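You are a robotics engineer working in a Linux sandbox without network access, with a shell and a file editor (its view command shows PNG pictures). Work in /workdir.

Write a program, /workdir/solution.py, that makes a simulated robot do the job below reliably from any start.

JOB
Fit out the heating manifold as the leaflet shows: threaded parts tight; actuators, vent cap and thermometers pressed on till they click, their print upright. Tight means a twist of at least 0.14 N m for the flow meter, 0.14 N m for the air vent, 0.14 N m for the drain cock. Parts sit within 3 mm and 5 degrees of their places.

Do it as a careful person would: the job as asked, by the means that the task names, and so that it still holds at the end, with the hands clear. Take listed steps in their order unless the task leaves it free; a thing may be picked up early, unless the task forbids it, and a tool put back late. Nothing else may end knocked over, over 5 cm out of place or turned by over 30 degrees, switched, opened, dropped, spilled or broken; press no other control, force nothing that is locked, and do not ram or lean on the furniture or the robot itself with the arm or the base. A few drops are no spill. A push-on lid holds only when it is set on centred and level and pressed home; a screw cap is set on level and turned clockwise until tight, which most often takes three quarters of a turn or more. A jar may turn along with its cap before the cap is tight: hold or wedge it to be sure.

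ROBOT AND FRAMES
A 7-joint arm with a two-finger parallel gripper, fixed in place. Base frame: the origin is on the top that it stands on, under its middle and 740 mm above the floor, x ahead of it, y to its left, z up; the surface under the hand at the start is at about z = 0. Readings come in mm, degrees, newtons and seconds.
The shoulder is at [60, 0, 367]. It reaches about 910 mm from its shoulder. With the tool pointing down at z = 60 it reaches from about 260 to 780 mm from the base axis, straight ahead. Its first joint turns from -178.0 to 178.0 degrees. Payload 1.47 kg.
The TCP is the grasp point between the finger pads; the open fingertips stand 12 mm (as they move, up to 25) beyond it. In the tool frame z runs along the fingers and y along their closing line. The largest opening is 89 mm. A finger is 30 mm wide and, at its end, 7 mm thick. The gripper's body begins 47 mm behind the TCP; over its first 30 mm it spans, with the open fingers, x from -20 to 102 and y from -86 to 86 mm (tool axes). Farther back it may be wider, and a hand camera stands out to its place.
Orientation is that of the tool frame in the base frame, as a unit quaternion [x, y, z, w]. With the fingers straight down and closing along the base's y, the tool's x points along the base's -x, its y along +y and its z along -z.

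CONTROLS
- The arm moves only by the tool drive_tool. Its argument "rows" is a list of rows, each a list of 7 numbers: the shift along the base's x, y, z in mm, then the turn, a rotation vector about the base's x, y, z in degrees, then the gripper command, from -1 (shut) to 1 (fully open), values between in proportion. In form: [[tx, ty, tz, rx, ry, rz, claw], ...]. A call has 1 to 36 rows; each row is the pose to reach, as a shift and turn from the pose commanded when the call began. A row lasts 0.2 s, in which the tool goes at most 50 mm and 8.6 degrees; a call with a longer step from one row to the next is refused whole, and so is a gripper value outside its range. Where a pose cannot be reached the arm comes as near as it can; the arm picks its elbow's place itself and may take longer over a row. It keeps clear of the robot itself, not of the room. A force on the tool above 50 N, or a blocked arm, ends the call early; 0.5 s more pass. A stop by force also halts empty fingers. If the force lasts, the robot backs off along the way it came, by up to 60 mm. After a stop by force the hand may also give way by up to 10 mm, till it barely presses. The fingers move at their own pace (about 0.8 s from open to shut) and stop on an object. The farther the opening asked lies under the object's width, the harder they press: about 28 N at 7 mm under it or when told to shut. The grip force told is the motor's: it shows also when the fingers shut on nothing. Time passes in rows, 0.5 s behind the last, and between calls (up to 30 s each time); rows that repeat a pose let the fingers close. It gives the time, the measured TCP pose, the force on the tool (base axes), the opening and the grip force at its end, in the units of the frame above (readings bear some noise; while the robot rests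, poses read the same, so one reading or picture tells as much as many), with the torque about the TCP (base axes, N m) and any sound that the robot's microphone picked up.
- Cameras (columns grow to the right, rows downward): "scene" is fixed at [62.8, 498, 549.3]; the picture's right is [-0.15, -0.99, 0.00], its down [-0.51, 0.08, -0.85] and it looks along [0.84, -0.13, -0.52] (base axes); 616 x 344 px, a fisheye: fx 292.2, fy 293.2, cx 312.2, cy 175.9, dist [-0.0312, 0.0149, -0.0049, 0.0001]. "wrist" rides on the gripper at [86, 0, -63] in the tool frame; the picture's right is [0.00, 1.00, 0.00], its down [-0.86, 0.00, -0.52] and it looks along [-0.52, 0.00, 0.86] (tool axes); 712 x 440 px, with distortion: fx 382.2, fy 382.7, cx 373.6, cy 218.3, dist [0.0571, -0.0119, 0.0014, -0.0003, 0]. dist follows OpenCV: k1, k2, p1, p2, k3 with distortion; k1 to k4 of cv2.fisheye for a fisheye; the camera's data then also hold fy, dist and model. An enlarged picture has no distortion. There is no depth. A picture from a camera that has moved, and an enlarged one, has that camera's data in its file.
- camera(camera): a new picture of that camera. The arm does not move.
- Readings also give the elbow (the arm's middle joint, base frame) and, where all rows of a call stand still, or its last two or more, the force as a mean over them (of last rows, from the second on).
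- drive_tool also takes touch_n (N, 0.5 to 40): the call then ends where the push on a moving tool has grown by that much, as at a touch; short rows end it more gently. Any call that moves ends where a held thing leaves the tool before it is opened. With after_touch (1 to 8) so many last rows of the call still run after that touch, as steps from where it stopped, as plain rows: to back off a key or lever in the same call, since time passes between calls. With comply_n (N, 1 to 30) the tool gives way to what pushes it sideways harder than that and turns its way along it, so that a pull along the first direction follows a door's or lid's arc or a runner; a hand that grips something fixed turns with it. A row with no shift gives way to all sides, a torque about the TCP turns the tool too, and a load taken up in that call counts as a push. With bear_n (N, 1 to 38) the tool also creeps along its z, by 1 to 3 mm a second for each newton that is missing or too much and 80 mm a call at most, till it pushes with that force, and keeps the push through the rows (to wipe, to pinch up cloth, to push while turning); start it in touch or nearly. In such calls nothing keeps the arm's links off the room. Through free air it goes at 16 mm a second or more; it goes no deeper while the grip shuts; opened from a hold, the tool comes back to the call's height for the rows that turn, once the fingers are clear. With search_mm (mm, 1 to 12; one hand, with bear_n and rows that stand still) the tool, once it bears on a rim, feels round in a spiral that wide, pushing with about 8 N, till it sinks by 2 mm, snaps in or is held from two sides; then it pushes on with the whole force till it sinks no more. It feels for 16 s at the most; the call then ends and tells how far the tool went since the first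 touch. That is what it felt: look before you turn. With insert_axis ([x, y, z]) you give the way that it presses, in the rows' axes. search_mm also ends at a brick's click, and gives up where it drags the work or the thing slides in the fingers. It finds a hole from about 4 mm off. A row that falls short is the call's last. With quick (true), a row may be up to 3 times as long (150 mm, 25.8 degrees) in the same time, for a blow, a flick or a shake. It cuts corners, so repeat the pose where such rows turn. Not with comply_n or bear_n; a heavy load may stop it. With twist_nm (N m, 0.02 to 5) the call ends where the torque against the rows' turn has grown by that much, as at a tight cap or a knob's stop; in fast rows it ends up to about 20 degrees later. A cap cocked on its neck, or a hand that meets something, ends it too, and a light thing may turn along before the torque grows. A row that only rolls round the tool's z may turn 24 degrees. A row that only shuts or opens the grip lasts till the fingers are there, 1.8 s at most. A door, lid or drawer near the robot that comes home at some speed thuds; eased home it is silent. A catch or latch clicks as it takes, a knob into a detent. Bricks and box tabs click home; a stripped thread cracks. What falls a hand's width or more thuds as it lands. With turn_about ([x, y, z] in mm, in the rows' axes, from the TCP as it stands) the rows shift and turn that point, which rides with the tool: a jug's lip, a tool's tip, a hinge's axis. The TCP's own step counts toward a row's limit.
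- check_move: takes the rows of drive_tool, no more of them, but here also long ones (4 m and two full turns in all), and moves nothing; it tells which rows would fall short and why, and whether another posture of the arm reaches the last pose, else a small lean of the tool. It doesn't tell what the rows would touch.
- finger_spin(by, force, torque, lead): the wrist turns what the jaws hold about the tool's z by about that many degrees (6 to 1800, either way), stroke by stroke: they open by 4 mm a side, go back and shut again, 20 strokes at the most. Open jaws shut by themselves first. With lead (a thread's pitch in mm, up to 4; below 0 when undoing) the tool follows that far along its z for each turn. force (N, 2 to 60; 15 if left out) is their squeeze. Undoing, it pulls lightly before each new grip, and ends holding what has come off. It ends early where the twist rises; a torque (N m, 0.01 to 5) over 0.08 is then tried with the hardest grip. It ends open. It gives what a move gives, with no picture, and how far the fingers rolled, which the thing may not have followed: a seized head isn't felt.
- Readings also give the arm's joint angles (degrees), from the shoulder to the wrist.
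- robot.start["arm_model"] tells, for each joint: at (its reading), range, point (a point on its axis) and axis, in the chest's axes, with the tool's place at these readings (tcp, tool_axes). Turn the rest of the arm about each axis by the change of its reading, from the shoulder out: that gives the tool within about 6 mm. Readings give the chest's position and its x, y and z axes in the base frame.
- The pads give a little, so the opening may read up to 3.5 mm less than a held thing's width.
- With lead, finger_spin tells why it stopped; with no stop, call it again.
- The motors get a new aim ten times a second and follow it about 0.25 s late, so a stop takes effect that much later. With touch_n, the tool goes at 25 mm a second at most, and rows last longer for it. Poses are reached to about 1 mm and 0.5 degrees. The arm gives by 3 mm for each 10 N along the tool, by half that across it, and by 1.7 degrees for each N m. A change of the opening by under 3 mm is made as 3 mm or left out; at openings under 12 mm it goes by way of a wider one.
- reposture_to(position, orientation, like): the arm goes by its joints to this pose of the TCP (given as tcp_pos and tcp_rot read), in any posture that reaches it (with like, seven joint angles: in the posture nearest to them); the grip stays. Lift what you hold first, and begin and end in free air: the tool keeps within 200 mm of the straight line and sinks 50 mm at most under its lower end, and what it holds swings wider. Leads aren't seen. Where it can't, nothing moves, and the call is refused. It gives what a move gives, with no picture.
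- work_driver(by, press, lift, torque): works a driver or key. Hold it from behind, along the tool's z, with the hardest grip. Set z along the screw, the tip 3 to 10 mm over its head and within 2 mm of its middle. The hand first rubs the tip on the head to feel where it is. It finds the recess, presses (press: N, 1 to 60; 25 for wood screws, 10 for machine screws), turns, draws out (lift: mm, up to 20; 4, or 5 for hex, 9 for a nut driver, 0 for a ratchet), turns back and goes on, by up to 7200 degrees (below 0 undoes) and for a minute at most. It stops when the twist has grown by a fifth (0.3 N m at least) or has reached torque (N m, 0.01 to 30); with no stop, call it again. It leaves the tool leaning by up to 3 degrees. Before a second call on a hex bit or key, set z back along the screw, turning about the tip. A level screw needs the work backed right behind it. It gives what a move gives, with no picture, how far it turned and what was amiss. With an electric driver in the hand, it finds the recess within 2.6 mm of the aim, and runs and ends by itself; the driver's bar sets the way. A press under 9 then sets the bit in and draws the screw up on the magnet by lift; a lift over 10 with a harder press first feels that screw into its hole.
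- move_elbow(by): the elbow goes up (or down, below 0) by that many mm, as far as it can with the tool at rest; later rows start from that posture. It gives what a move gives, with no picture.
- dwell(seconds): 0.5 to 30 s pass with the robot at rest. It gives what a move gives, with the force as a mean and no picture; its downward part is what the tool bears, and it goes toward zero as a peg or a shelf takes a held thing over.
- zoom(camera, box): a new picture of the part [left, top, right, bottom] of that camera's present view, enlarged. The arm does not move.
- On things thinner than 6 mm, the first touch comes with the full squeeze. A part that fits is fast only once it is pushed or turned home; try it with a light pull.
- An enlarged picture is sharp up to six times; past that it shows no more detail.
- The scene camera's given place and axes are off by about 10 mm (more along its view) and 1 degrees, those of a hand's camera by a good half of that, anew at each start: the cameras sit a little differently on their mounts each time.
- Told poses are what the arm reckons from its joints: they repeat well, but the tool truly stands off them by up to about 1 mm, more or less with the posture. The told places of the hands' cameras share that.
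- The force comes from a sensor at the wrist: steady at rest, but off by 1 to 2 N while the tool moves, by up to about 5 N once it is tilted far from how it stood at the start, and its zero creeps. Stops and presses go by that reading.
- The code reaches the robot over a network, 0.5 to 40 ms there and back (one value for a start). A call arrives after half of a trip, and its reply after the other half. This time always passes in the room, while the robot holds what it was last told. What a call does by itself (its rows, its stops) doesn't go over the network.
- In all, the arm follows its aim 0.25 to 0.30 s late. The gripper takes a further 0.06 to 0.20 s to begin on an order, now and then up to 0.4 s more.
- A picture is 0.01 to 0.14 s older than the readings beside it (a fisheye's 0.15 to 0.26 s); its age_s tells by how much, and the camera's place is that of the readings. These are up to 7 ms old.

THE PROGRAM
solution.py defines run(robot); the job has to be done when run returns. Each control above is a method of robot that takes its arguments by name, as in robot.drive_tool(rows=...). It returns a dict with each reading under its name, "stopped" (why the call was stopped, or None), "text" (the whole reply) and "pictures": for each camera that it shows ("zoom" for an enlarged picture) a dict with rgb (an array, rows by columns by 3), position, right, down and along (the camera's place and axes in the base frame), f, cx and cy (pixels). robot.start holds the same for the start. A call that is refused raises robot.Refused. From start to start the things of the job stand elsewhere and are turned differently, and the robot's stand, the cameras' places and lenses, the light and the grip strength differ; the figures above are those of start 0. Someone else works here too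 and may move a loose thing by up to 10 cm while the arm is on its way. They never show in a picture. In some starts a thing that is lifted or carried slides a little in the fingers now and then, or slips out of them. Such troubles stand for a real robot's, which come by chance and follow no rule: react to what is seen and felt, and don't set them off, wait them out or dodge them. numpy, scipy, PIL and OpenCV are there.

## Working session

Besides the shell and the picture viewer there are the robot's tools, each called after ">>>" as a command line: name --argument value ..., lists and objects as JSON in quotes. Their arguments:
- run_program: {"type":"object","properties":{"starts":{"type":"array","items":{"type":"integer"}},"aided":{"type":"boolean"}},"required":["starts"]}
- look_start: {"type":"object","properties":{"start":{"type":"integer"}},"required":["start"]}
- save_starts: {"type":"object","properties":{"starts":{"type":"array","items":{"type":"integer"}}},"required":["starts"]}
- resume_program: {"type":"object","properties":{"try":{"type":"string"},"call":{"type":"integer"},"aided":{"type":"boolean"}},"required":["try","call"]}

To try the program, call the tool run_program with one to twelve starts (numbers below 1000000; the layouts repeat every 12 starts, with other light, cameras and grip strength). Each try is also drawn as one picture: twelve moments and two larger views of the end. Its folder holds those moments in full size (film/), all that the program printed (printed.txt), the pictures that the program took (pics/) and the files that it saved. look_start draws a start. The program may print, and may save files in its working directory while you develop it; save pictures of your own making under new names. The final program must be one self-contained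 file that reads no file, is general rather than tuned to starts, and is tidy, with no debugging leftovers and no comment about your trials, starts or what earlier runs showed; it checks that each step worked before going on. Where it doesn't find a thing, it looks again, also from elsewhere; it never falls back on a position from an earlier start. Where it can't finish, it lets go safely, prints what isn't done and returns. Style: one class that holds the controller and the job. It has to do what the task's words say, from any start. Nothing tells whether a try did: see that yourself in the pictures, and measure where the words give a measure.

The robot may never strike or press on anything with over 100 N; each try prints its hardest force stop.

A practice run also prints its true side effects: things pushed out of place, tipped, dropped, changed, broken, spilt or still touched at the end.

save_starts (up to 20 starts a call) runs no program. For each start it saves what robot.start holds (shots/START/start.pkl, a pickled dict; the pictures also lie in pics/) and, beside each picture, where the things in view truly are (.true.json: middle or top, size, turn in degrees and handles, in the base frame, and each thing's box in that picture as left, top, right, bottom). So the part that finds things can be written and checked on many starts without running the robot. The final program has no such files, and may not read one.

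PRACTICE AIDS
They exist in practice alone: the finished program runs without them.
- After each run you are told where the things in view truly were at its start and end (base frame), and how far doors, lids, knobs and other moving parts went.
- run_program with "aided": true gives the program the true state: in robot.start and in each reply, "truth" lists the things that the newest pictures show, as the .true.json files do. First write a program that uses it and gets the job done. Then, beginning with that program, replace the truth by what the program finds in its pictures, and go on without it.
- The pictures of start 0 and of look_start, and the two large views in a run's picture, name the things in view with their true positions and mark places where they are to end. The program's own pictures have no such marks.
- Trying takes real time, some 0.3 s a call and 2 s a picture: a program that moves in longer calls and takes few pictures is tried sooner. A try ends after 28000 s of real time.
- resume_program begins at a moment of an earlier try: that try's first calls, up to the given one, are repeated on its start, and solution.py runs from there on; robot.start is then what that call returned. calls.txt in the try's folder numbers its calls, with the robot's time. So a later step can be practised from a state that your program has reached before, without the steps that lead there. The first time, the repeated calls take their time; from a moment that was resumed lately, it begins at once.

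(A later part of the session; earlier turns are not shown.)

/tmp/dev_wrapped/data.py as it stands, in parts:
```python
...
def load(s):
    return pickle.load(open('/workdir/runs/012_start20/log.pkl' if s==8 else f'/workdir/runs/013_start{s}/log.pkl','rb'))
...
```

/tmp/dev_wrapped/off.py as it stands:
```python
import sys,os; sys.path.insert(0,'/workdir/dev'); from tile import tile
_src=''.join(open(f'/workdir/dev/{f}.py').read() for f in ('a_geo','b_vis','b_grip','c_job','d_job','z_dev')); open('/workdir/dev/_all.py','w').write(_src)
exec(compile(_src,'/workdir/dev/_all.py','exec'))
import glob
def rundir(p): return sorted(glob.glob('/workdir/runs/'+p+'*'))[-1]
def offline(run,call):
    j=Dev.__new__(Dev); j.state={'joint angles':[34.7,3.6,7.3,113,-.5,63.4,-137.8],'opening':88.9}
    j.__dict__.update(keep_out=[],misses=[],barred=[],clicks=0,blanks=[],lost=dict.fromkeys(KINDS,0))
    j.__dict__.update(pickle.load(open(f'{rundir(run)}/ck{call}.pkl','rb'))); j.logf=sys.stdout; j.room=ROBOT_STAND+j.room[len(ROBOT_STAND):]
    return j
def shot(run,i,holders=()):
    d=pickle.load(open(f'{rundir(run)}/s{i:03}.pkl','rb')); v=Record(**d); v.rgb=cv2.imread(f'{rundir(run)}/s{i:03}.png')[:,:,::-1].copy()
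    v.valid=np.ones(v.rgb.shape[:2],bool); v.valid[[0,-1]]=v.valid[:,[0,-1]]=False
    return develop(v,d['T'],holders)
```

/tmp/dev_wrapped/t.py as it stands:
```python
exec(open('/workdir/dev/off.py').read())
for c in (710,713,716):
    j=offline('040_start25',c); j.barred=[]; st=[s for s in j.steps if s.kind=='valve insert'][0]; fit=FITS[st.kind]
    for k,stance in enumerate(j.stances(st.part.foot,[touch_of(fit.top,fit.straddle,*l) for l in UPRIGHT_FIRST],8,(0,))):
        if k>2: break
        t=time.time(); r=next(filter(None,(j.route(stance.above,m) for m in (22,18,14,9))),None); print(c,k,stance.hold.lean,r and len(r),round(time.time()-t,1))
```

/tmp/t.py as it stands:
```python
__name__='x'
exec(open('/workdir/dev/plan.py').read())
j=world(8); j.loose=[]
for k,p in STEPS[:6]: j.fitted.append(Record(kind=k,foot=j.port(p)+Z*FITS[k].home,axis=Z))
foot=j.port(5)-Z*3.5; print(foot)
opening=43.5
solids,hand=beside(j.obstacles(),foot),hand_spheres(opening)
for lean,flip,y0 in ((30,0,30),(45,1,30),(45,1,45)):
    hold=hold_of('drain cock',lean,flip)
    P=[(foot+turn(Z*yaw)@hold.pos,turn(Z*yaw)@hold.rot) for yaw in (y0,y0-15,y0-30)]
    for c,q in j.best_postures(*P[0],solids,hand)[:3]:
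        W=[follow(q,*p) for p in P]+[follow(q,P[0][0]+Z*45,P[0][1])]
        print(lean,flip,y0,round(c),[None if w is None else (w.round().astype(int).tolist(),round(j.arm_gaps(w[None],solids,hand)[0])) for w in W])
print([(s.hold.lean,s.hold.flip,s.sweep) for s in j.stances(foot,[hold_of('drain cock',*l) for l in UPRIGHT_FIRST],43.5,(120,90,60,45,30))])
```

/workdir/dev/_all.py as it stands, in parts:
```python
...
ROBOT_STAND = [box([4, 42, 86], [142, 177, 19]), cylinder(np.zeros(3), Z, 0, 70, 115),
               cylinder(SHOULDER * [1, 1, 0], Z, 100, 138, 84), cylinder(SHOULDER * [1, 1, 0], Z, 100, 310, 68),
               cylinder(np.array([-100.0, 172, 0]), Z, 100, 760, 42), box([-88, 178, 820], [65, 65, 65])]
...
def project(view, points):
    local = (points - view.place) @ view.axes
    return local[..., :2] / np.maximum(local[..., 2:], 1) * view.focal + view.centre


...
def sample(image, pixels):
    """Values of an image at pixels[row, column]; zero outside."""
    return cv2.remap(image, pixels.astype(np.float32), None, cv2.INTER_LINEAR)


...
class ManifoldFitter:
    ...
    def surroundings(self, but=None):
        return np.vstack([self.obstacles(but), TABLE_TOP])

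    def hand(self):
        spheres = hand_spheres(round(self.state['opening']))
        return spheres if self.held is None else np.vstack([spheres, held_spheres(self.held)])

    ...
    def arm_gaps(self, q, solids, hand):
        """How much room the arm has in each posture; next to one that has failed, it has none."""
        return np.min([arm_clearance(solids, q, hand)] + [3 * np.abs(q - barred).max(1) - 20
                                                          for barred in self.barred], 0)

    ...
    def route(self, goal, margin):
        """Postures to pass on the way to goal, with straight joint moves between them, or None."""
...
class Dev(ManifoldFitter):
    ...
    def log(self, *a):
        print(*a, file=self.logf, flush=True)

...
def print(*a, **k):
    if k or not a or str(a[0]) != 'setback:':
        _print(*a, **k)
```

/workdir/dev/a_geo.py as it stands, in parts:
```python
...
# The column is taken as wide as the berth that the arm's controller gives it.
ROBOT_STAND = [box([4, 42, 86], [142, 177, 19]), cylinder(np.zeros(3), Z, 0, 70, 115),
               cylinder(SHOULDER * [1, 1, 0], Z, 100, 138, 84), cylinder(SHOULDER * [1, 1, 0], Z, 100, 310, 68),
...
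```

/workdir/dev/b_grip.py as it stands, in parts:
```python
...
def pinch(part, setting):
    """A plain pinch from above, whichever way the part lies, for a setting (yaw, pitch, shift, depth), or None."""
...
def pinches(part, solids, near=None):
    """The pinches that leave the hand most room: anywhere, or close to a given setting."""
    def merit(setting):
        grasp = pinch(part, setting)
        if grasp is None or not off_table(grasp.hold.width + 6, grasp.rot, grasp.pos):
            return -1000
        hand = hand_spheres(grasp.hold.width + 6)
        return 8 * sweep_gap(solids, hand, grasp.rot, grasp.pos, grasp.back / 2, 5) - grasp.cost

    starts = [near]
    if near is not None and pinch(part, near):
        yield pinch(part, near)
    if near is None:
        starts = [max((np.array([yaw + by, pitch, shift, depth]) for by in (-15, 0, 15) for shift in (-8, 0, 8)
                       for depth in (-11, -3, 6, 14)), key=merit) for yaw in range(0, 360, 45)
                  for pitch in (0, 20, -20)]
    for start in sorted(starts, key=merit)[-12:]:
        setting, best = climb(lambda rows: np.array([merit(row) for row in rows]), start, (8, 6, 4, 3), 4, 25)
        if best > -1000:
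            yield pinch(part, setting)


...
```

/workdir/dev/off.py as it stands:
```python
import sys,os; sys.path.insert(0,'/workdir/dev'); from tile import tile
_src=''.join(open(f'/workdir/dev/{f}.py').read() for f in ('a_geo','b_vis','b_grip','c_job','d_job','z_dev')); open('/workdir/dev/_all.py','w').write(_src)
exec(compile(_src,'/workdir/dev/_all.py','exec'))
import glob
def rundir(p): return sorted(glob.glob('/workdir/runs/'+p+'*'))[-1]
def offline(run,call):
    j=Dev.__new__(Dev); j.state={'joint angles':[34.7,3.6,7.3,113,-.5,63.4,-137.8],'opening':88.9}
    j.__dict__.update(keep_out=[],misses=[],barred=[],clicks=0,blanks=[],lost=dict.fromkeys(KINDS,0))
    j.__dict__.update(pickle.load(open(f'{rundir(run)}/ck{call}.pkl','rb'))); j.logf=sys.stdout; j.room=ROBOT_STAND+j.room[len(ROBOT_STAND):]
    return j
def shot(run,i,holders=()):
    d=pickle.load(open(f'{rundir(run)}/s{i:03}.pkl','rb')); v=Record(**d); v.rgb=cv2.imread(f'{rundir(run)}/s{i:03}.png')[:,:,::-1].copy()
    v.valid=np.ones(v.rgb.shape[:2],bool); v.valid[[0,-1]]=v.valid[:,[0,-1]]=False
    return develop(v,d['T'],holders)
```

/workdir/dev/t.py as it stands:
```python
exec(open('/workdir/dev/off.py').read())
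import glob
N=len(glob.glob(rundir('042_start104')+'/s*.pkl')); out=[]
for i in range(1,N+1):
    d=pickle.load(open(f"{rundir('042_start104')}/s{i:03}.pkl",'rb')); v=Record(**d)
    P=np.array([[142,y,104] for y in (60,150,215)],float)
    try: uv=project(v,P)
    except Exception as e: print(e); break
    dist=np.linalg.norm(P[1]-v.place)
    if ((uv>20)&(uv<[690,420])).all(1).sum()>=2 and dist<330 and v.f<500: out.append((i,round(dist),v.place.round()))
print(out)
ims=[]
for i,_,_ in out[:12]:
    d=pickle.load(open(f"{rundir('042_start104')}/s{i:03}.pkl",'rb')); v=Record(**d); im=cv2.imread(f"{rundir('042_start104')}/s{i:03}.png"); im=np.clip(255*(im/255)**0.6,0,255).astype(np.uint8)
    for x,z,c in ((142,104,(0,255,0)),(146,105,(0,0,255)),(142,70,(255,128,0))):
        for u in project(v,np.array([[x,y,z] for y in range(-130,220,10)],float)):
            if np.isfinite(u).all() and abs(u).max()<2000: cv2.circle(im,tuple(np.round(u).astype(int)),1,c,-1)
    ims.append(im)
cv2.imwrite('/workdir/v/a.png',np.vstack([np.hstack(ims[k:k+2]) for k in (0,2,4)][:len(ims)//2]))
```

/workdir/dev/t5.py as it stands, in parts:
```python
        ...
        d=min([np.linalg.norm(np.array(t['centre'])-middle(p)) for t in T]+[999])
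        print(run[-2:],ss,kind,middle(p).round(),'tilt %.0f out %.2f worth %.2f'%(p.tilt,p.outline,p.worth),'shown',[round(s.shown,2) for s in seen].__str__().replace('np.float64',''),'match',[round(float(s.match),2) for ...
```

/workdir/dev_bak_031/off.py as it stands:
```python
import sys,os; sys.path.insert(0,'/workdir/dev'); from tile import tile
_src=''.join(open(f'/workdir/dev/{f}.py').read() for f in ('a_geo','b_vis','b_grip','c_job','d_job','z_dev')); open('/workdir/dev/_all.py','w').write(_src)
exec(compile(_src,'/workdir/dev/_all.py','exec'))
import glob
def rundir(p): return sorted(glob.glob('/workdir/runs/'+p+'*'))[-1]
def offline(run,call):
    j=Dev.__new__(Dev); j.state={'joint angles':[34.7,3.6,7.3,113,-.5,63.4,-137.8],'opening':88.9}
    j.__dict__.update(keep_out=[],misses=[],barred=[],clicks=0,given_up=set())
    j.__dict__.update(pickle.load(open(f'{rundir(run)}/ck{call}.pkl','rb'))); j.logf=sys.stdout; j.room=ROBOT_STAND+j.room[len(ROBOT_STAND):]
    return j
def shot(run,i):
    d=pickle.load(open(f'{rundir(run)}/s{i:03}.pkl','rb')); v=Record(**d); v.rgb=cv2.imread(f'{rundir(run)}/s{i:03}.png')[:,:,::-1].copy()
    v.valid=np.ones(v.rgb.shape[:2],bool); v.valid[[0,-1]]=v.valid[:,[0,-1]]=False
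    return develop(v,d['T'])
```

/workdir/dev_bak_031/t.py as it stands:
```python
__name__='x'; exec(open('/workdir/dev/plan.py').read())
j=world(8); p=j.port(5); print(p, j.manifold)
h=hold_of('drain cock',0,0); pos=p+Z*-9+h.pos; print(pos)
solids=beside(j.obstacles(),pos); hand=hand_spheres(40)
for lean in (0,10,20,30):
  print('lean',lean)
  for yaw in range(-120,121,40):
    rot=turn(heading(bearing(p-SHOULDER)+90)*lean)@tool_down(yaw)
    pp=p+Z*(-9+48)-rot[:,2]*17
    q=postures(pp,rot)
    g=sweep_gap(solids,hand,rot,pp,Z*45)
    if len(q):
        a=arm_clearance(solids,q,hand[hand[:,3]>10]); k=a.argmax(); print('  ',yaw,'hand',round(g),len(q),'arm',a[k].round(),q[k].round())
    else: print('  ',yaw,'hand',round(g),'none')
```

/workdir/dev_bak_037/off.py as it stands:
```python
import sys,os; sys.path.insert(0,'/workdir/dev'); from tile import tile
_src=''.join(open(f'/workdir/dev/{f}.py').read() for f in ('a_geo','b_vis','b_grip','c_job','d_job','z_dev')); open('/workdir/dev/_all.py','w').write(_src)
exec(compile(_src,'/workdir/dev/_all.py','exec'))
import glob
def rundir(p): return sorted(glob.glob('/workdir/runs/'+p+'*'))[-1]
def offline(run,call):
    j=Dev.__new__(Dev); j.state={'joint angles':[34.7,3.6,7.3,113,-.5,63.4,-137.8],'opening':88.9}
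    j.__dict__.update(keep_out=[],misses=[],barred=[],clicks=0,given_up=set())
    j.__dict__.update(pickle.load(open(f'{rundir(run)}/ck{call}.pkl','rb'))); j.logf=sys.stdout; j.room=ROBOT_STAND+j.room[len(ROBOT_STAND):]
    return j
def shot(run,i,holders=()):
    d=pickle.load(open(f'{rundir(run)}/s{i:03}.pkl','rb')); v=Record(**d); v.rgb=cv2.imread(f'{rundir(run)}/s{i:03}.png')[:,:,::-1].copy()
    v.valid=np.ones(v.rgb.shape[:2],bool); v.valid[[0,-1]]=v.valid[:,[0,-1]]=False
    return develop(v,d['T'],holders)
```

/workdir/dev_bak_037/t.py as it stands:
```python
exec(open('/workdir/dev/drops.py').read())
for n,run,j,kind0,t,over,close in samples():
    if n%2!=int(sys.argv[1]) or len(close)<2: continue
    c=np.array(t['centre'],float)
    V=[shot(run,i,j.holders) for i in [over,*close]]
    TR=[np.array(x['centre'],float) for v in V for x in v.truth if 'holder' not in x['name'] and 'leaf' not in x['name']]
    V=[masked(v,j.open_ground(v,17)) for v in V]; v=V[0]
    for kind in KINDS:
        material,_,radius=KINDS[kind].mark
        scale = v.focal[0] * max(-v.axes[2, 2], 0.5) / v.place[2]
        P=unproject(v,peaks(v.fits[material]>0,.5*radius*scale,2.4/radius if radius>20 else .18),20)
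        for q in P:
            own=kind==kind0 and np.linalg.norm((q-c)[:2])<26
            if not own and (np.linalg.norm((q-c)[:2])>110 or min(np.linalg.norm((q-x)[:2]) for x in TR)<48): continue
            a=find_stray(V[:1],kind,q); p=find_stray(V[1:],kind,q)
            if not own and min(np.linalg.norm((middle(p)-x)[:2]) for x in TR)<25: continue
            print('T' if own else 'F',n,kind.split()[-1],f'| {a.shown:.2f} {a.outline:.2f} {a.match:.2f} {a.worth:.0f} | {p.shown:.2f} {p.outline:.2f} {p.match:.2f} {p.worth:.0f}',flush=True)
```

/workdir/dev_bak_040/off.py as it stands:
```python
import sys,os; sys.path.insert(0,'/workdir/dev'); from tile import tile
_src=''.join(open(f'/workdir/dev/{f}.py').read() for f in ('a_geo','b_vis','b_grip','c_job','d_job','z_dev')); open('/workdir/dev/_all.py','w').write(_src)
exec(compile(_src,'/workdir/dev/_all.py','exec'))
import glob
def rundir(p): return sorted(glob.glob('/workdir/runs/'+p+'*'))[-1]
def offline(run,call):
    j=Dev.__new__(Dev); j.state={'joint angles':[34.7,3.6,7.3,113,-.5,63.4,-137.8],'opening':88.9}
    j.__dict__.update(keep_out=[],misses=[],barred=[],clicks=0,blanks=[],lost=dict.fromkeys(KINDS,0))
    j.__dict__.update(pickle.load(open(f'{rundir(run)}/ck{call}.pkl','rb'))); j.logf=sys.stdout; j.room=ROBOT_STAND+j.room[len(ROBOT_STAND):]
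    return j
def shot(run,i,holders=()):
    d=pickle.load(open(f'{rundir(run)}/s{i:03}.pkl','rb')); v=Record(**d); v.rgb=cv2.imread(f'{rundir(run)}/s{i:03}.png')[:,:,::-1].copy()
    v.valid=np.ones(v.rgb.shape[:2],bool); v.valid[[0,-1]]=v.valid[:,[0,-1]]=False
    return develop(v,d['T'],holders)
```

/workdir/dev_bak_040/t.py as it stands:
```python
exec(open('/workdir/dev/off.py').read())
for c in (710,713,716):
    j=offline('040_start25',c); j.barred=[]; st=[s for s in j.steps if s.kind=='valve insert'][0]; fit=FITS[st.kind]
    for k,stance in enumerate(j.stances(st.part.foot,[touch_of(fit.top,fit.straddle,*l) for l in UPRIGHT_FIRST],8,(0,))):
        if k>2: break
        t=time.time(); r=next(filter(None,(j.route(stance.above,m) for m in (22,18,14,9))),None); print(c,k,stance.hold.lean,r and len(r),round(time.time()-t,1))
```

View /workdir/v/a.png

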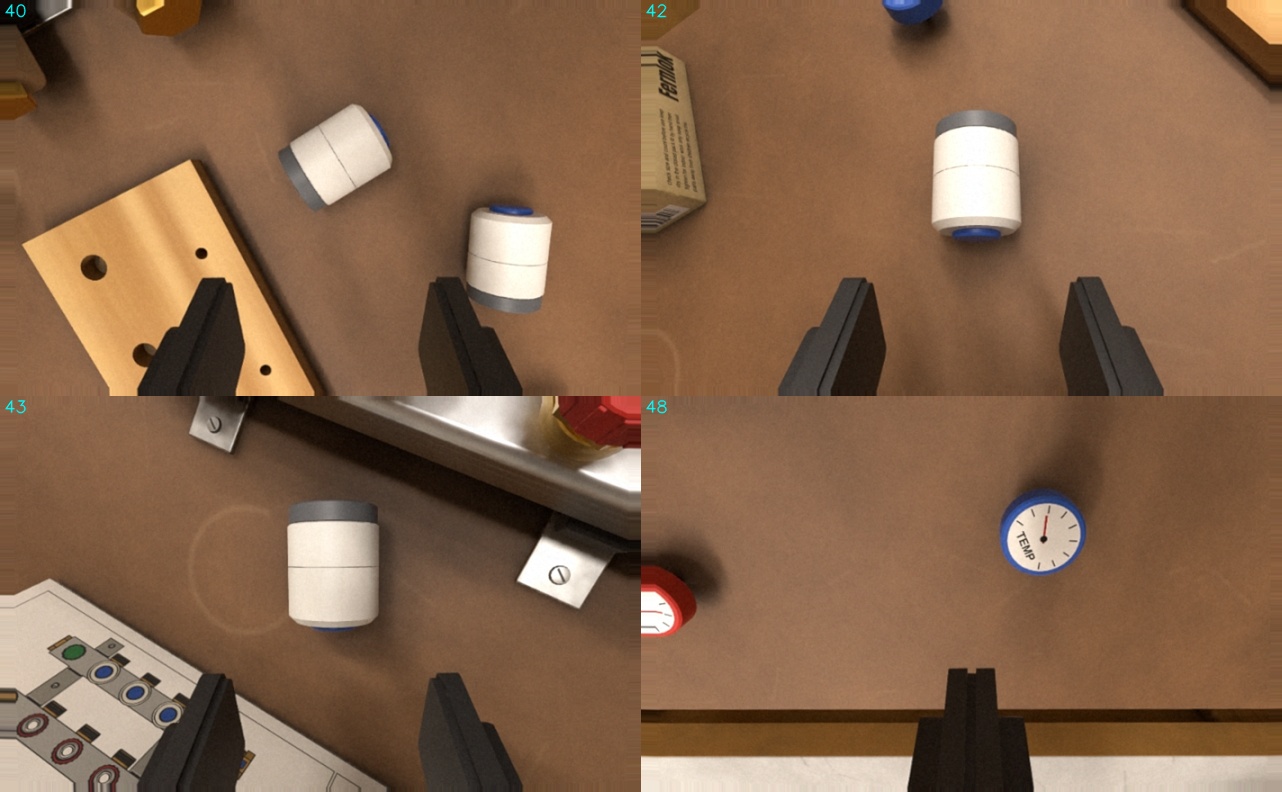

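```bash
cd /workdir; sed -i 's/ and v.f<500//' dev/t.py; OMP_NUM_THREADS=1 python3 dev/t.py | cut -c1-900
```

```text
[(6, 265, array([348., 120., 268.])), (7, 258, array([332., 208., 269.])), (10, 246, array([248.,   2., 269.])), (11, 231, array([279.,  62., 268.])), (20, 310, array([ -7., 192., 373.])), (27, 196, array([214., 236., 265.])), (29, 300, array([329., -39., 242.])), (34, 161, array([285., 172., 175.])), (35, 228, array([255., 293., 241.])), (36, 297, array([ 270., -105.,  186.])), (40, 203, array([170., 227., 290.])), (41, 299, array([105., 382., 289.])), (47, 292, array([283., 327., 289.])), (52, 197, array([215., 235., 265.]))]
```

View /workdir/v/a.png

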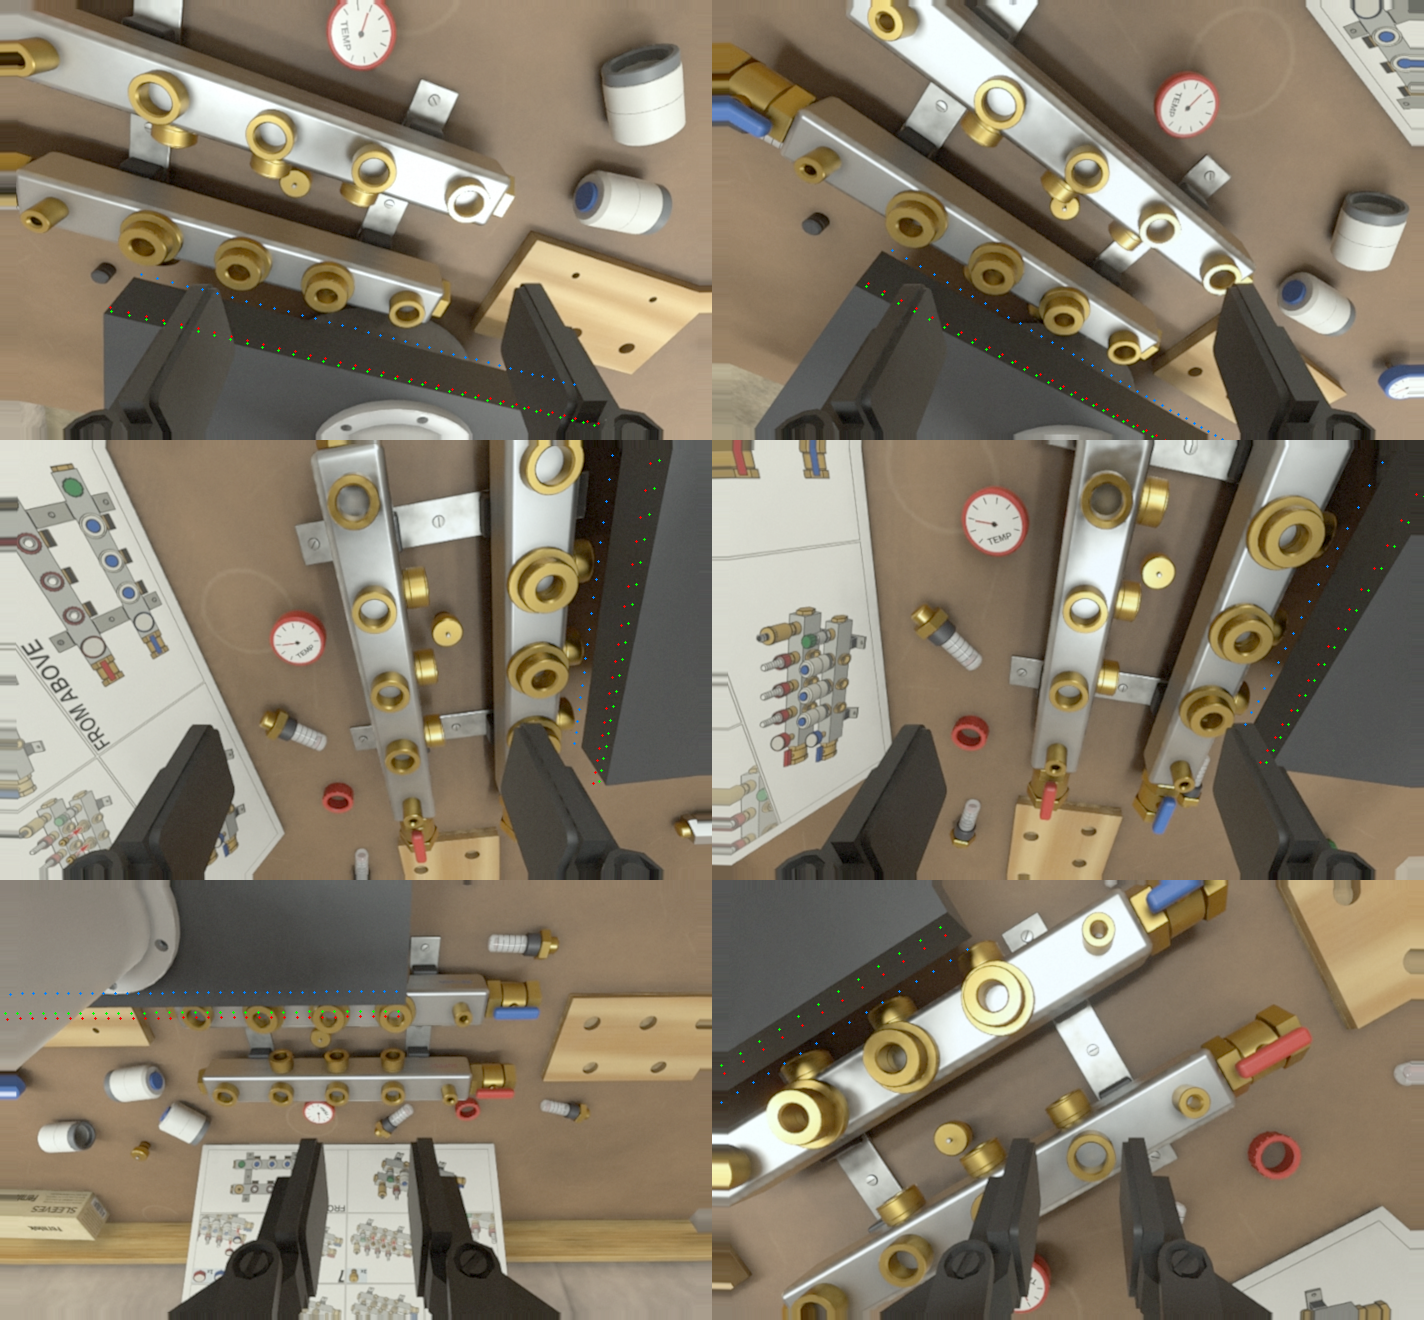

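```bash
cd /workdir; cat > dev/t.py <<'EOF'
exec(open('/workdir/dev/off.py').read())
R=rundir('042_start104')
ids=[6,7,10,11,20,27,29,34,35,36,40,41,47,52]
V=[]
for i in ids:
    d=pickle.load(open(f"{R}/s{i:03}.pkl",'rb')); v=Record(**d); im=cv2.imread(f"{R}/s{i:03}.png").astype(np.float32)
    g=cv2.GaussianBlur(np.log(im+8),(0,0),0.8); V.append((v,g))
def score(P,Q,views=V):
    out=[]
    for v,g in views:
        a,b=project(v,P).astype(np.float32),project(v,Q).astype(np.float32)
        ok=((a>5)&(a<[705,435])).all(1)
        if ok.sum()<8: out.append(0); continue
        t=a[-1]-a[0] if ok.all() else a[ok][-1]-a[ok][0]; n=np.array([-t[1],t[0]])/np.linalg.norm(t); n=n.astype(np.float32)
        s=lambda p: cv2.remap(g,p[None,:,0],p[None,:,1],cv2.INTER_LINEAR)[0]
        out.append(min(np.median(np.abs(s(a[ok]+1.2*n)-s(a[ok]-1.2*n)).mean(1)),0.25))
    return np.array(out)
ys=np.arange(-100,205,4.0)
res=[(score(np.c_[x+0*ys,ys,z+0*ys],np.c_[x+0*ys,ys,z+0*ys]).sum(),x,z) for x in np.arange(126,150,0.5) for z in np.arange(60,115,0.5)]
res.sort(reverse=True); print([tuple(np.round(r,2)) for r in res[:6]]); print([tuple(np.round(r,2)) for r in res if r[2]<85][:4])
xs=np.arange(-100,130,4.0)
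res=[(score(np.c_[xs,y+0*xs,z+0*xs],np.c_[xs,y+0*xs,z+0*xs]).sum(),y,z) for y in np.arange(200,230,0.5) for z in np.arange(60,115,0.5)]
res.sort(reverse=True); print([tuple(np.round(r,2)) for r in res[:6]])
res=[(score(np.c_[xs,y+0*xs,z+0*xs],np.c_[xs,y+0*xs,z+0*xs]).sum(),y,z) for y in np.arange(-145,-100,0.5) for z in np.arange(60,115,0.5)]
res.sort(reverse=True); print([tuple(np.round(r,2)) for r in res[:6]])
EOF
OMP_NUM_THREADS=1 python3 dev/t.py | sed 's/np.float64//g; s/np.float32//g'
```

```text
[((3.32), (137.5), (102.5)), ((3.31), (138.0), (103.5)), ((3.27), (138.0), (103.0)), ((3.19), (137.5), (103.0)), ((3.11), (137.0), (102.0)), ((3.04), (138.5), (103.5))]
[((2.69), (137.5), (69.0)), ((2.67), (138.0), (69.5)), ((2.64), (137.5), (68.5)), ((2.61), (138.0), (69.0))]
[((2.6), (215.5), (102.5)), ((2.59), (215.5), (103.0)), ((2.53), (215.0), (103.0)), ((2.5), (215.5), (102.0)), ((2.45), (215.5), (103.5)), ((2.45), (215.0), (102.5))]
[((0.49), (-144.5), (80.0)), ((0.46), (-144.0), (80.5)), ((0.46), (-145.0), (79.0)), ((0.46), (-145.0), (79.5)), ((0.44), (-143.5), (81.0)), ((0.43), (-144.5), (79.5))]
```

```bash
cd /workdir; cat > dev/t.py <<'EOF'
exec(open('/workdir/dev/off.py').read())
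def score(P,views):
    out=[]
    for v,g in views:
        a=project(v,P).astype(np.float32)
        ok=((a>5)&(a<[705,435])).all(1)
        if ok.sum()<8: out.append(0); continue
        t=a[ok][-1]-a[ok][0]; n=(np.array([-t[1],t[0]])/np.linalg.norm(t)).astype(np.float32)
        s=lambda p: cv2.remap(g,p[None,:,0],p[None,:,1],cv2.INTER_LINEAR)[0]
        out.append(min(np.median(np.abs(s(a[ok]+1.2*n)-s(a[ok]-1.2*n)).mean(1)),0.25))
    return np.array(out)
ys=np.arange(-100,205,4.0); xs=np.arange(-100,130,4.0)
for run in ('040_start29','040_start25','040_start14','040_start15','039_start23'):
    R=rundir(run); V=[]
    for i in range(6,len(glob.glob(R+'/s*.pkl'))+1):
        d=pickle.load(open(f"{R}/s{i:03}.pkl",'rb')); v=Record(**d)
        a=project(v,np.c_[138+0*ys,ys,103+0*ys])
        if ((a>5)&(a<[705,435])).all(1).sum()>10:
            V.append((v,cv2.GaussianBlur(np.log(cv2.imread(f"{R}/s{i:03}.png").astype(np.float32)+8),(0,0),0.8)))
    V=V[:12]
    res=sorted([(score(np.c_[x+0*ys,ys,z+0*ys],V).sum(),x,z) for x in np.arange(128,150,1.) for z in np.arange(90,115,1.)],reverse=True)
    r2=sorted([(score(np.c_[xs,y+0*xs,103+0*xs],V).sum(),y) for y in np.arange(-150,-90,1.)],reverse=True)
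    r3=sorted([(score(np.c_[xs,y+0*xs,103+0*xs],V).sum(),y) for y in np.arange(190,240,1.)],reverse=True)
    print(run,len(V),np.round(res[:2],1).tolist(),np.round(r2[:2],1).tolist(),np.round(r3[:1],1).tolist())
EOF
OMP_NUM_THREADS=1 python3 dev/t.py
```

```text
040_start29 6 [[1.1, 138.0, 102.0], [1.1, 138.0, 103.0]] [[0.8, -132.0], [0.8, -131.0]] [[0.4, 229.0]]
040_start25 5 [[0.8, 135.0, 101.0], [0.8, 138.0, 103.0]] [[0.7, -131.0], [0.7, -132.0]] [[0.1, 215.0]]
040_start14 12 [[2.2, 138.0, 104.0], [2.1, 139.0, 105.0]] [[1.0, -129.0], [1.0, -130.0]] [[1.0, 216.0]]
040_start15 8 [[1.7, 138.0, 103.0], [1.6, 137.0, 102.0]] [[0.7, -130.0], [0.7, -129.0]] [[0.6, 216.0]]
039_start23 10 [[2.1, 138.0, 103.0], [2.1, 139.0, 103.0]] [[0.5, -131.0], [0.5, -138.0]] [[0.5, 216.0]]
```

```bash
cd /workdir; sed -i 's/box(\[4, 42, 86\], \[142, 177, 19\])/box([0, 42, 86], [141, 177, 19])/' dev/a_geo.py
(OMP_NUM_THREADS=1 timeout 570 python3 dev/plan.py 8:216,150,0 3:216,100,0 9:316,250,0 0:329,-47,-45 1:223,-153,-45 > /tmp/p1.txt 2>&1 &  OMP_NUM_THREADS=1 timeout 570 python3 dev/plan.py  6:216,50,0 7:266,0,0 4:366,100,0 5:294,-11,-45 10:266,50,0 > /tmp/p2.txt 2>&1; wait); cat /tmp/p1.txt /tmp/p2.txt | grep -v "^DRAG" | sed -E 's/:[0-9]+,[0-9]+ L//g; s/ back//g'
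```

```text
8:216,150,0 56s | mete 65/0 s120 | mete 75/0 s120 | mete 105/0 ASIDE(flow meter,96) 65/0 s120 | ring 0/0 | ring 0/0 | ring 0/0 | cock 45/0:11,287 HIGH s60 | vent 75/1:11,286 HIGH s120 | cap 15/0 | inse 30/1:4,239 HIGH | inse 15/0 | inse 0/0 | actu 45/1 | actu 45/1 | actu 105/0 ASIDE(actuator,90) 45/0 | ther 0/0 s90 | ther 15/0 s120
3:216,100,0 69s None/None ASIDE(flow meter,96) | mete 55/0:21,188 HIGH s120 | mete 75/1 s120 | mete 105/1 ASIDE(flow meter,96) 75/0 s120 | ring 0/0 | ring 0/0 | ring 0/0 | cock 65/1 s30 | vent 90/0 ASIDE(air vent,88) 65/0:10,234 HIGH s120 | cap 0/0 | inse 15/0:5,352 HIGH | inse 30/1 | inse 30/0 | actu r9 NOROUTE 55/0:87,308 HIGH | actu 55/1 | actu 45/1:59,300 HIGH | ther 0/0 s15 | ther 0/0 s120
9:316,250,0 38s | mete 45/0 s120 | mete 55/0 s120 | mete 75/1 s120 | ring 0/0 | ring 0/0 | ring 0/0 | cock 65/0 s120 | vent 75/1:22,306 HIGH s120 | cap 0/0 | inse 30/0 | inse 0/0 | inse 0/0:50,164 L | actu 65/0 | actu 30/0 | actu 75/0:39,277 HIGH | ther 0/0 s90 | ther 0/0 s120
0:329,-47,-45 48s 0/0 ASIDE(red thermometer,0) | mete 45/0 s120 | mete 65/1 s120 | mete 105/0 ASIDE(flow meter,96) 55/0 s120 | ring 0/0 | ring 0/0 | ring 0/0 | cock 65/1 s120 | vent 75/0 s120 | cap 0/0 | inse 30/0 | inse 30/0:13,171 HIGH | inse !!no valve insert was found | actu 75/0 | actu 65/0 | actu 120/0 ASIDE(actuator,90) 75/0 | ther 0/0 s90 | ther 0/0 s120
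1:223,-153,-45 46s | mete 55/1 s120 | mete 55/0 s120 | mete 75/1 s120 | ring 0/0 | ring 0/0 | ring 0/0:0,205 HIGH | cock 65/1 s120 | vent 120/0 ASIDE(air vent,88) 55/0 s120 | cap 0/0 | inse 15/0 | inse 15/0 | inse 45/1 | actu 45/0 | actu 45/0 | actu 135/1 ASIDE(actuator,90) 75/0:39,264 HIGH | ther 0/0 s90 | ther 0/0 s120
6:216,50,0 85s | mete 65/1 s120 | mete 75/0 s120 | mete 90/1 ASIDE(flow meter,96) 65/0 s120 | ring 0/0 | ring 0/0 | ring 0/0 | cock 120/0 ASIDE(drain cock,87) 65/0:27,319 HIGH s60 | vent 75/1 s120 | cap 0/0 | inse 15/0 ASIDE(valve insert,0) 15/0 ASIDE(valve insert,0) 0/0 ASIDE(valve insert,0) 0/0 ASIDE(valve insert,0) 0/0 ASIDE(valve insert,0) 0/0 ASIDE(valve insert,0) !!the hand cannot get at the valve insert | inse 15/0:5,355 HIGH | inse 30/0 | actu 55/0 | actu 30/0 | actu 90/1 ASIDE(actuator,90) 45/1 | ther 0/0 !!there is no room for the hand | ther 0/0 s120
7:266,0,0 42s | mete 65/0 s120 | mete 65/0 s120 | mete 105/1 ASIDE(flow meter,96) 55/1 s120 | ring 15/0 | ring 0/0 | ring 0/0 | cock 55/1 s120 | vent 90/0 ASIDE(air vent,88) 75/0 s120 | cap 0/0 | inse 15/0 | inse 15/0 | inse 30/0 | actu 55/0:30,203 HIGH | actu 45/0:59,263 HIGH | actu 90/1 ASIDE(actuator,90) 55/1 | ther 0/0 s60 | ther 0/0 s120
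4:366,100,0 45s | mete 45/0 s120 | mete 45/0 s120 | mete 45/0 s120 | ring 0/0 | ring 0/0 | ring 0/0 | cock 75/1 s120 | vent 45/0 s120 | cap 0/0 | inse 30/0 | inse 15/0 | inse 0/0 | actu 0/0 | actu 65/0:21,193 HIGH | actu 45/0:7,231 HIGH | ther 0/0 s90 | ther 15/0 s120
5:294,-11,-45 58s None/None ASIDE(air vent,88) | mete 65/1 s120 | mete 65/0 s120 | mete 65/0 s120 | ring 15/0 | ring 0/0 | ring 0/0 | cock 65/1 s60 | vent 55/1:8,237 HIGH s120 | cap 0/0 | inse 15/0 | inse 30/0 | inse 0/0:34,200 HIGH | actu 55/0 | actu 65/0 | actu 75/0:20,279 HIGH | ther 0/0 s90 | ther 0/0 s120
10:266,50,0 62s DRAG(valve insert) None/None ASIDE(valve insert,0) | mete 65/0 s120 | mete 65/0 s120 | mete 90/0 ASIDE(flow meter,96) 65/0 s120 | ring 0/0 | ring 0/0 | ring 0/0 | cock 65/0 s120 | vent 65/0:10,241 HIGH s120 | cap 15/0:22,99 HIGH | inse 15/0 | inse 30/1:4,193 HIGH | inse 30/0 | actu 55/0:22,200 HIGH | actu 45/0 | actu 65/1:68,355 HIGH | ther 0/0 s90 | ther 0/0 s120
```

```bash
cd /workdir; ls dev/hard; cat > dev/t.py <<'EOF'
exec(open('/workdir/dev/off.py').read())
cases=[]
for f in sorted(glob.glob('/workdir/dev/hard/*.pkl')):
    d,q,none=pickle.load(open(f,'rb')); j=offline('015',29); j.__dict__.update(d); j.room=ROBOT_STAND+j.room[len(ROBOT_STAND):]; cases.append((j,q))
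j=offline('042_start104',1041); cases.append((j,np.array([59.8,13.2,-26.4,149.3,-154.6,-34.3,10.3])))
for j,q in cases:
    print(j.joints,q,j.held and j.held.kind,'gaps',j.arm_gaps(np.array([j.joints,q]),j.surroundings(),j.hand()))
    for m in (22,14,9):
        t=time.time(); w=j.route(q,m); print('   ',m,w and len(w),round(time.time()-t,1),end='')
    print()
EOF
OMP_NUM_THREADS=1 python3 dev/t.py
```

```text
1798666115.92.pkl
1798666261.80.pkl
1798666486.61.pkl
[ 62.5 -27.5  -1.4 173.3 -10.5  48.  -20.7] [  37.    36.     0.9  113.2  -17.3   74.  -146.6] None gaps [40.  16.8]
    22 None 2.3    14 None 2.3    9 None 2.4
[ -67.    14.9  -28.9  159.    42.1   10.6 -136.7] [-16.7  12.4  84.6 155.3 151.2 -26.5 -86.1] blue thermometer gaps [40. 15.]
    22 4 0.5    14 3 0.6    9 2 0.4
[ 62.5 -27.5  -1.4 173.3 -10.5  48.  -20.7] [  37.    36.     0.9  113.2  -17.3   74.  -146.6] None gaps [40.  16.8]
    22 None 2.3    14 None 2.2    9 None 2.3
[-72.1  17.6  -6.7 166.2 -20.9 -19.3   2.5] [  59.8   13.2  -26.4  149.3 -154.6  -34.3   10.3] valve insert gaps [40.  38.8]
    22 3 0.6    14 4 0.3    9 3 0.7
```

```bash
cd /workdir; rm dev/hard/*; ./m e5 && echo ok
```

```text
ok
```

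>>> run_program --starts '[116]' --aided true

```text
start 116: the program ran to its end; ended at 1934 s after 1297 calls; force stops 0; side effects: none; picture: runs/043_start116/film.png
truly, at the start (base frame, mm): lock ring middle [130.0, 544.0, 7.0], turned 24.0 degrees; valve insert middle [219.0, 133.0, 15.0], turned 157.0 degrees; lock ring middle [180.0, 673.0, 7.0], turned 56.0 degrees; valve insert middle [170.0, -313.0, 15.0], turned -78.0 degrees; lock ring middle [340.0, 311.0, 7.0], turned -101.0 degrees; valve insert middle [411.0, -145.0, 15.0], turned -16.0 degrees; flow meter middle [340.0, 438.0, 11.0], turned -101.0 degrees; valve actuator middle [350.0, -60.0, 20.0], turned 45.0 degrees; flow meter middle [126.0, 330.0, 11.0], turned -91.0 degrees; valve actuator middle [282.0, -94.0, 20.0], turned -82.0 degrees; flow meter middle [358.0, 215.0, 11.0], turned 134.0 degrees; valve actuator middle [375.0, -230.0, 20.0], turned 93.0 degrees; red thermometer middle [325.0, 120.0, 15.0], turned -154.0 degrees; blue thermometer middle [280.0, -252.0, 15.0], turned 19.0 degrees; air vent middle [66.0, 580.0, 17.0], turned -92.0 degrees; drain cock middle [-33.0, 412.0, 14.0], turned 9.0 degrees
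truly, at the end (base frame, mm): lock ring middle [264.0, 151.0, 83.0], turned -17.0 degrees; lock ring middle [264.0, 211.0, 83.0], turned 12.0 degrees; lock ring middle [264.0, 90.0, 83.0], turned -115.0 degrees; flow meter middle [264.0, 90.0, 90.0], turned 71.0 degrees; valve actuator middle [168.0, 90.0, 89.0], turned 30.0 degrees; flow meter middle [264.0, 210.0, 90.0], turned 143.0 degrees; valve actuator middle [168.0, 210.0, 89.0], turned 40.0 degrees; flow meter middle [264.0, 150.0, 90.0], turned 43.0 degrees; valve actuator middle [168.0, 150.0, 89.0], turned -19.0 degrees; red thermometer middle [264.0, 270.0, 73.0], turned -91.0 degrees; blue thermometer middle [168.0, 270.0, 73.0], turned -90.0 degrees; air vent middle [264.0, 30.0, 91.0], turned -64.0 degrees; vent cap middle [264.0, 30.0, 121.0], turned 123.0 degrees; leaflet middle [508.0, 150.0, 133.0], turned -90.0 degrees; meter holder middle [236.0, 485.0, 6.0], turned -90.0 degrees
17 of 17 parts fitted and checked
```

```bash
cd /workdir; ./ev 043_start116 150 | grep -v "^CHECK"
```

```text
TAKE valve insert [218 132 14] [0 0 10] lean None None cost 50
TAKE flow meter [339 437 10] [-1 -9 -1 ] lean 55 0 cost 21
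TAKE flow meter [357 215 10] [-6 7 -1 ] lean 75 0 cost 50
TAKE flow meter [126 329 10] [0 -9 -1 ] lean 105 0 cost 80
TAKE flow meter [85 428 10] [-6 -7 -1 ] lean 65 1 cost 21
TAKE lock ring [340 311 7 ] [0 0 10] lean 0 0 cost 0
TAKE lock ring [131 539 7 ] [0 0 10] lean 0 0 cost 0
TROUBLE the fingers did not get round the lock ring 
TAKE lock ring [129 542 7 ] [0 0 10] lean 0 0 cost 0
TROUBLE the lock ring is not where it was 
TAKE lock ring [135 630 7 ] [0 0 10] lean 0 0 cost 0
TAKE lock ring [179 671 7 ] [0 0 10] lean 0 0 cost 0
TAKE drain cock [-32 410 13] [-9 -1 0] lean 45 0 cost 11
TAKE air vent [65 578 16] [0 10 0] lean 75 1 cost 11
TAKE vent cap [68 267 7 ] [0 0 10] lean 15 0 cost 22
TAKE valve insert [411 -146 14] [0 0 10] lean 30 1 cost 4
TAKE valve insert [170 -319 14] [0 0 10] lean 15 0 cost 5
EXAMINE valve insert [-63 -321 20 ] (([-63.4, -321.6, 14]), 0, False, (0.85))
EXAMINE valve insert [-82 -321 12 ] False
TAKE valve insert [-63 -321 14] [0 -0 10] lean 15 0 cost 29
TAKE actuator [350 -62 20 ] [-7 -7 0 ] lean 45 0 cost 23
TAKE actuator [374 -228 20 ] [0 -10 0 ] lean 45 1 cost 67
TAKE actuator [283 -97 20 ] [-1 9 0 ] lean 105 0 cost 25
TAKE actuator [416 -200 20 ] [-3 9 0 ] lean 45 0 cost 23
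TAKE blue thermometer [279 -250 14] [0 0 10] lean 0 0 cost 0
TAKE red thermometer [323 123 14] [0 0 10] lean 15 0 cost 38
```

```bash
cd /workdir; grep -n "TAKE lock ring \[131" runs/043_start116/log.txt | cut -c1-60; n=$(grep -n "TAKE lock ring \[131" runs/043_start116/log.txt | cut -d: -f1); sed -n "$n,$((n+34))p" runs/043_start116/log.txt | cut -c1-190 | grep -v repos
```

```text
391:TAKE lock ring [131.  539.7   7. ] [ 0.  0. 10.] lean 0 
TAKE lock ring [131.  539.7   7. ] [ 0.  0. 10.] lean 0 0 cost 0
378 t=709 drive {'n': 1, 'last': [0.0, 0.0, 0.0, 0.0, 0.0, 0.0, -0.0]} p [263.6  89.3 165. ] F [0.0, 0.2, -0.1] T [-0.05, -0.04, -0.02] w 41.6 g 0.0 |  
   TRUE {'centre': [130.0, 544.0, 7.0], 'size': [29.0, 29.0, 14.0], 'yaw': 24.0, 'tilt': 0, 'foot_top_z': [0.0, 14.0]}
381 shot 19
   SEEN (array([129.8, 542.6,   7. ]), np.float64(0.77))
383 t=714 drive {'n': 1, 'last': [-0.1, 3.9, -14.1, 0.3, 0.2, -0.3, -0.0]} p [131.5 542.9  83.8] F [0.3, 0.2, 0.1] T [-0.03, 0.02, -0.02] w 42.1 g 0.1 |  
384 t=717 drive {'touch_n': 5, 'n': 12, 'last': [-1.7, -0.3, -56.0, -0.4, -0.3, 0.3, -0.0]} p [129.3 542.4  27.8] F [-0.3, -0.2, 0.1] T [0.02, -0.08, -0.01] w 41.6 g 0.1 |  
385 t=719 drive {'n': 1, 'last': [0.0, 0.0, 0.0, 0.0, 0.0, 0.0, -1.0]} p [129.3 543.4  28. ] F [-0.2, -0.1, 0.1] T [0.0, -0.07, -0.02] w 0.0 g 20.9 |  
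386 t=720 drive {'n': 1, 'last': [0.0, 0.0, 0.0, 0.0, 0.0, 0.0, -0.0]} p [129.3 543.4  27.8] F [-0.1, 0.0, 0.2] T [-0.01, -0.06, -0.03] w 42.4 g 0.0 |  
387 t=722 drive {'n': 5, 'last': [-0.0, -0.0, 70.0, 0.0, 0.0, 0.0, -0.0]} p [128.9 543.1  97.7] F [-0.3, -0.2, -0.1] T [0.02, -0.09, -0.02] w 42.4 g 0.1 |  
TROUBLE the fingers did not get round the lock ring 
RECOVER
388 t=724 dwell {'seconds': 1} p [128.8 543.4  97.7] F [0.0, -0.3, 0.1] T [0.04, -0.04, -0.02] w 42.4 g 0.1 |  
CHECK 388 lock ring 2
TAKE lock ring [129.8 542.6   7. ] [ 0.  0. 10.] lean 0 0 cost 0
389 t=725 drive {'n': 1, 'last': [0.0, 0.0, 0.0, 0.0, 0.0, 0.0, -0.0]} p [128.8 543.4  97.7] F [-0.2, -0.3, 0.2] T [0.04, -0.05, -0.01] w 42.4 g 0.0 |  
   TRUE {'centre': [136.0, 631.0, 7.0], 'size': [29.0, 29.0, 14.0], 'yaw': 24.0, 'tilt': 0, 'foot_top_z': [0.0, 14.0]}
391 shot 20
   SEEN None
TROUBLE the lock ring is not where it was 
RECOVER
392 t=728 dwell {'seconds': 1} p [129.7 542.2  97.9] F [0.3, 0.0, 0.0] T [-0.01, 0.01, -0.02] w 42.4 g 0.0 |  
   TRUE {'centre': [136.0, 631.0, 7.0], 'size': [29.0, 29.0, 14.0], 'yaw': 24.0, 'tilt': 0, 'foot_top_z': [0.0, 14.0]}
394 shot 21
CHECK 394 lock ring 2
TAKE lock ring [135.7 630.4   7. ] [ 0.  0. 10.] lean 0 0 cost 0
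395 t=731 drive {'n': 1, 'last': [0.0, 0.0, 0.0, 0.0, 0.0, 0.0, -0.0]} p [115.9 496.8 349. ] F [-0.3, -0.4, -0.3] T [0.03, -0.07, -0.02] w 42.4 g 0.0 |  
   TRUE {'centre': [136.0, 631.0, 7.0], 'size': [29.0, 29.0, 14.0], 'yaw': 24.0, 'tilt': 0, 'foot_top_z': [0.0, 14.0]}
397 shot 22
   SEEN (array([135.1, 628.8,   7. ]), np.float64(0.75))
```

```bash
cd /workdir; python3 - <<'EOF'
p='dev/b_grip.py'; s=open(p).read()
old=s[s.index("    starts = [near]\n"):s.index("    for start in sorted(starts, key=merit)")]
new='''    if near is None:
        starts = [max((np.array([yaw + by, pitch, shift, depth]) for by in (-15, 0, 15) for shift in (-8, 0, 8)
                       for depth in (-11, -3, 6, 14)), key=merit)
                  for yaw in range(0, 360, 45) for pitch in (0, 20, -20)]
    else:
        starts = [near]
        yield from filter(None, [pinch(part, near)])
'''
s=s.replace(old,new).replace('"""The pinches that leave the hand most room: anywhere, or close to a given setting."""','"""The pinches that leave the hand most room: anywhere, or at and close to a given setting."""')
open(p,'w').write(s)
EOF
./final; cp solution.py final_v2.py; awk 'length>120' solution.py | wc -l; python3 -m pyflakes solution.py 2>&1 | head; grep -n "open(\|pickle\|truth" solution.py | head; diff final_v1.py final_v2.py | head -120
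```

```text
0
python3.13: No module named pyflakes
184c184
< ROBOT_STAND = [box([4, 42, 86], [142, 177, 19]), cylinder(np.zeros(3), Z, 0, 70, 115),
---
> ROBOT_STAND = [box([0, 42, 86], [141, 177, 19]), cylinder(np.zeros(3), Z, 0, 70, 115),
1020c1020
<     """The pinches that leave the hand most room: anywhere, or close to a given setting."""
---
>     """The pinches that leave the hand most room: anywhere, or at and close to a given setting."""
1028d1027
<     starts = [near]
1031,1032c1030,1034
<                        for depth in (-11, -3, 6, 14)), key=merit) for yaw in range(0, 360, 45)
<                   for pitch in (0, 20, -20)]
---
>                        for depth in (-11, -3, 6, 14)), key=merit)
>                   for yaw in range(0, 360, 45) for pitch in (0, 20, -20)]
>     else:
>         starts = [near]
>         yield from filter(None, [pinch(part, near)])
1651,1653c1653,1657
<         """Ways to bring a held part down to one of a target's poses and let go of it, the best first."""
<         solids, closed, opened = self.obstacles(but), hand_spheres(hold.width), hand_spheres(hold.width + 10)
<         options = []
---
>         """Ways to bring a held part down to one of a target's poses and let go of it, the best first.
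> 
>         A plan for a part that is not yet in the hand keeps a little more room.
>         """
>         solids, closed, options = self.obstacles(but), hand_spheres(hold.width), []
1660,1663c1664,1672
<                 gap = min(sweep_gap(others, closed, rot, pos, ways[0]), sweep_gap(others, opened, rot, pos, ways[1]))
<                 if gap > 2.5:
<                     cost = 5 * (max(0, 10 - gap) + drop)
<                     options.append(Record(frame=frame, foot=foot, rot=rot, pos=pos, ways=ways, cost=cost))
---
>                 for opening in (hold.width + 10, hold.width + 6):
>                     gap = min(sweep_gap(others, closed, rot, pos, ways[0]),
>                               sweep_gap(others, hand_spheres(opening), rot, pos, ways[1]))
>                     if gap > 4 or gap < -0.5:
>                         break
>                 if gap > (1.5 if but is None else 2.3):
>                     cost = 5 * (hold.width + 10 - opening + max(0, 10 - gap) + drop)
>                     options.append(Record(frame=frame, foot=foot, rot=rot, pos=pos, ways=ways, opening=opening,
>                                           cost=cost))
1823c1832
<                 return self.let_go(self.held.width + 10, place.ways[1])
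---
>                 return self.let_go(place.opening, place.ways[1])
1889c1898
<         for _ in range(6):
---
>         for tries in range(6):
1907c1916,1917
<             if not any(self.move_aside(part) for part in parts + near) and not any(self.drag(part) for part in parts):
---
>             moved = any(self.move_aside(part) for part in parts + near) or any(self.drag(part) for part in parts)
>             if not moved and not self.barred:
1908a1919,1920
>             if not moved or tries == 2:
>                 self.barred = []
1982c1994
<         self.let_go(self.held.width + 10, place.ways[1])
---
>         self.let_go(place.opening, place.ways[1])
```

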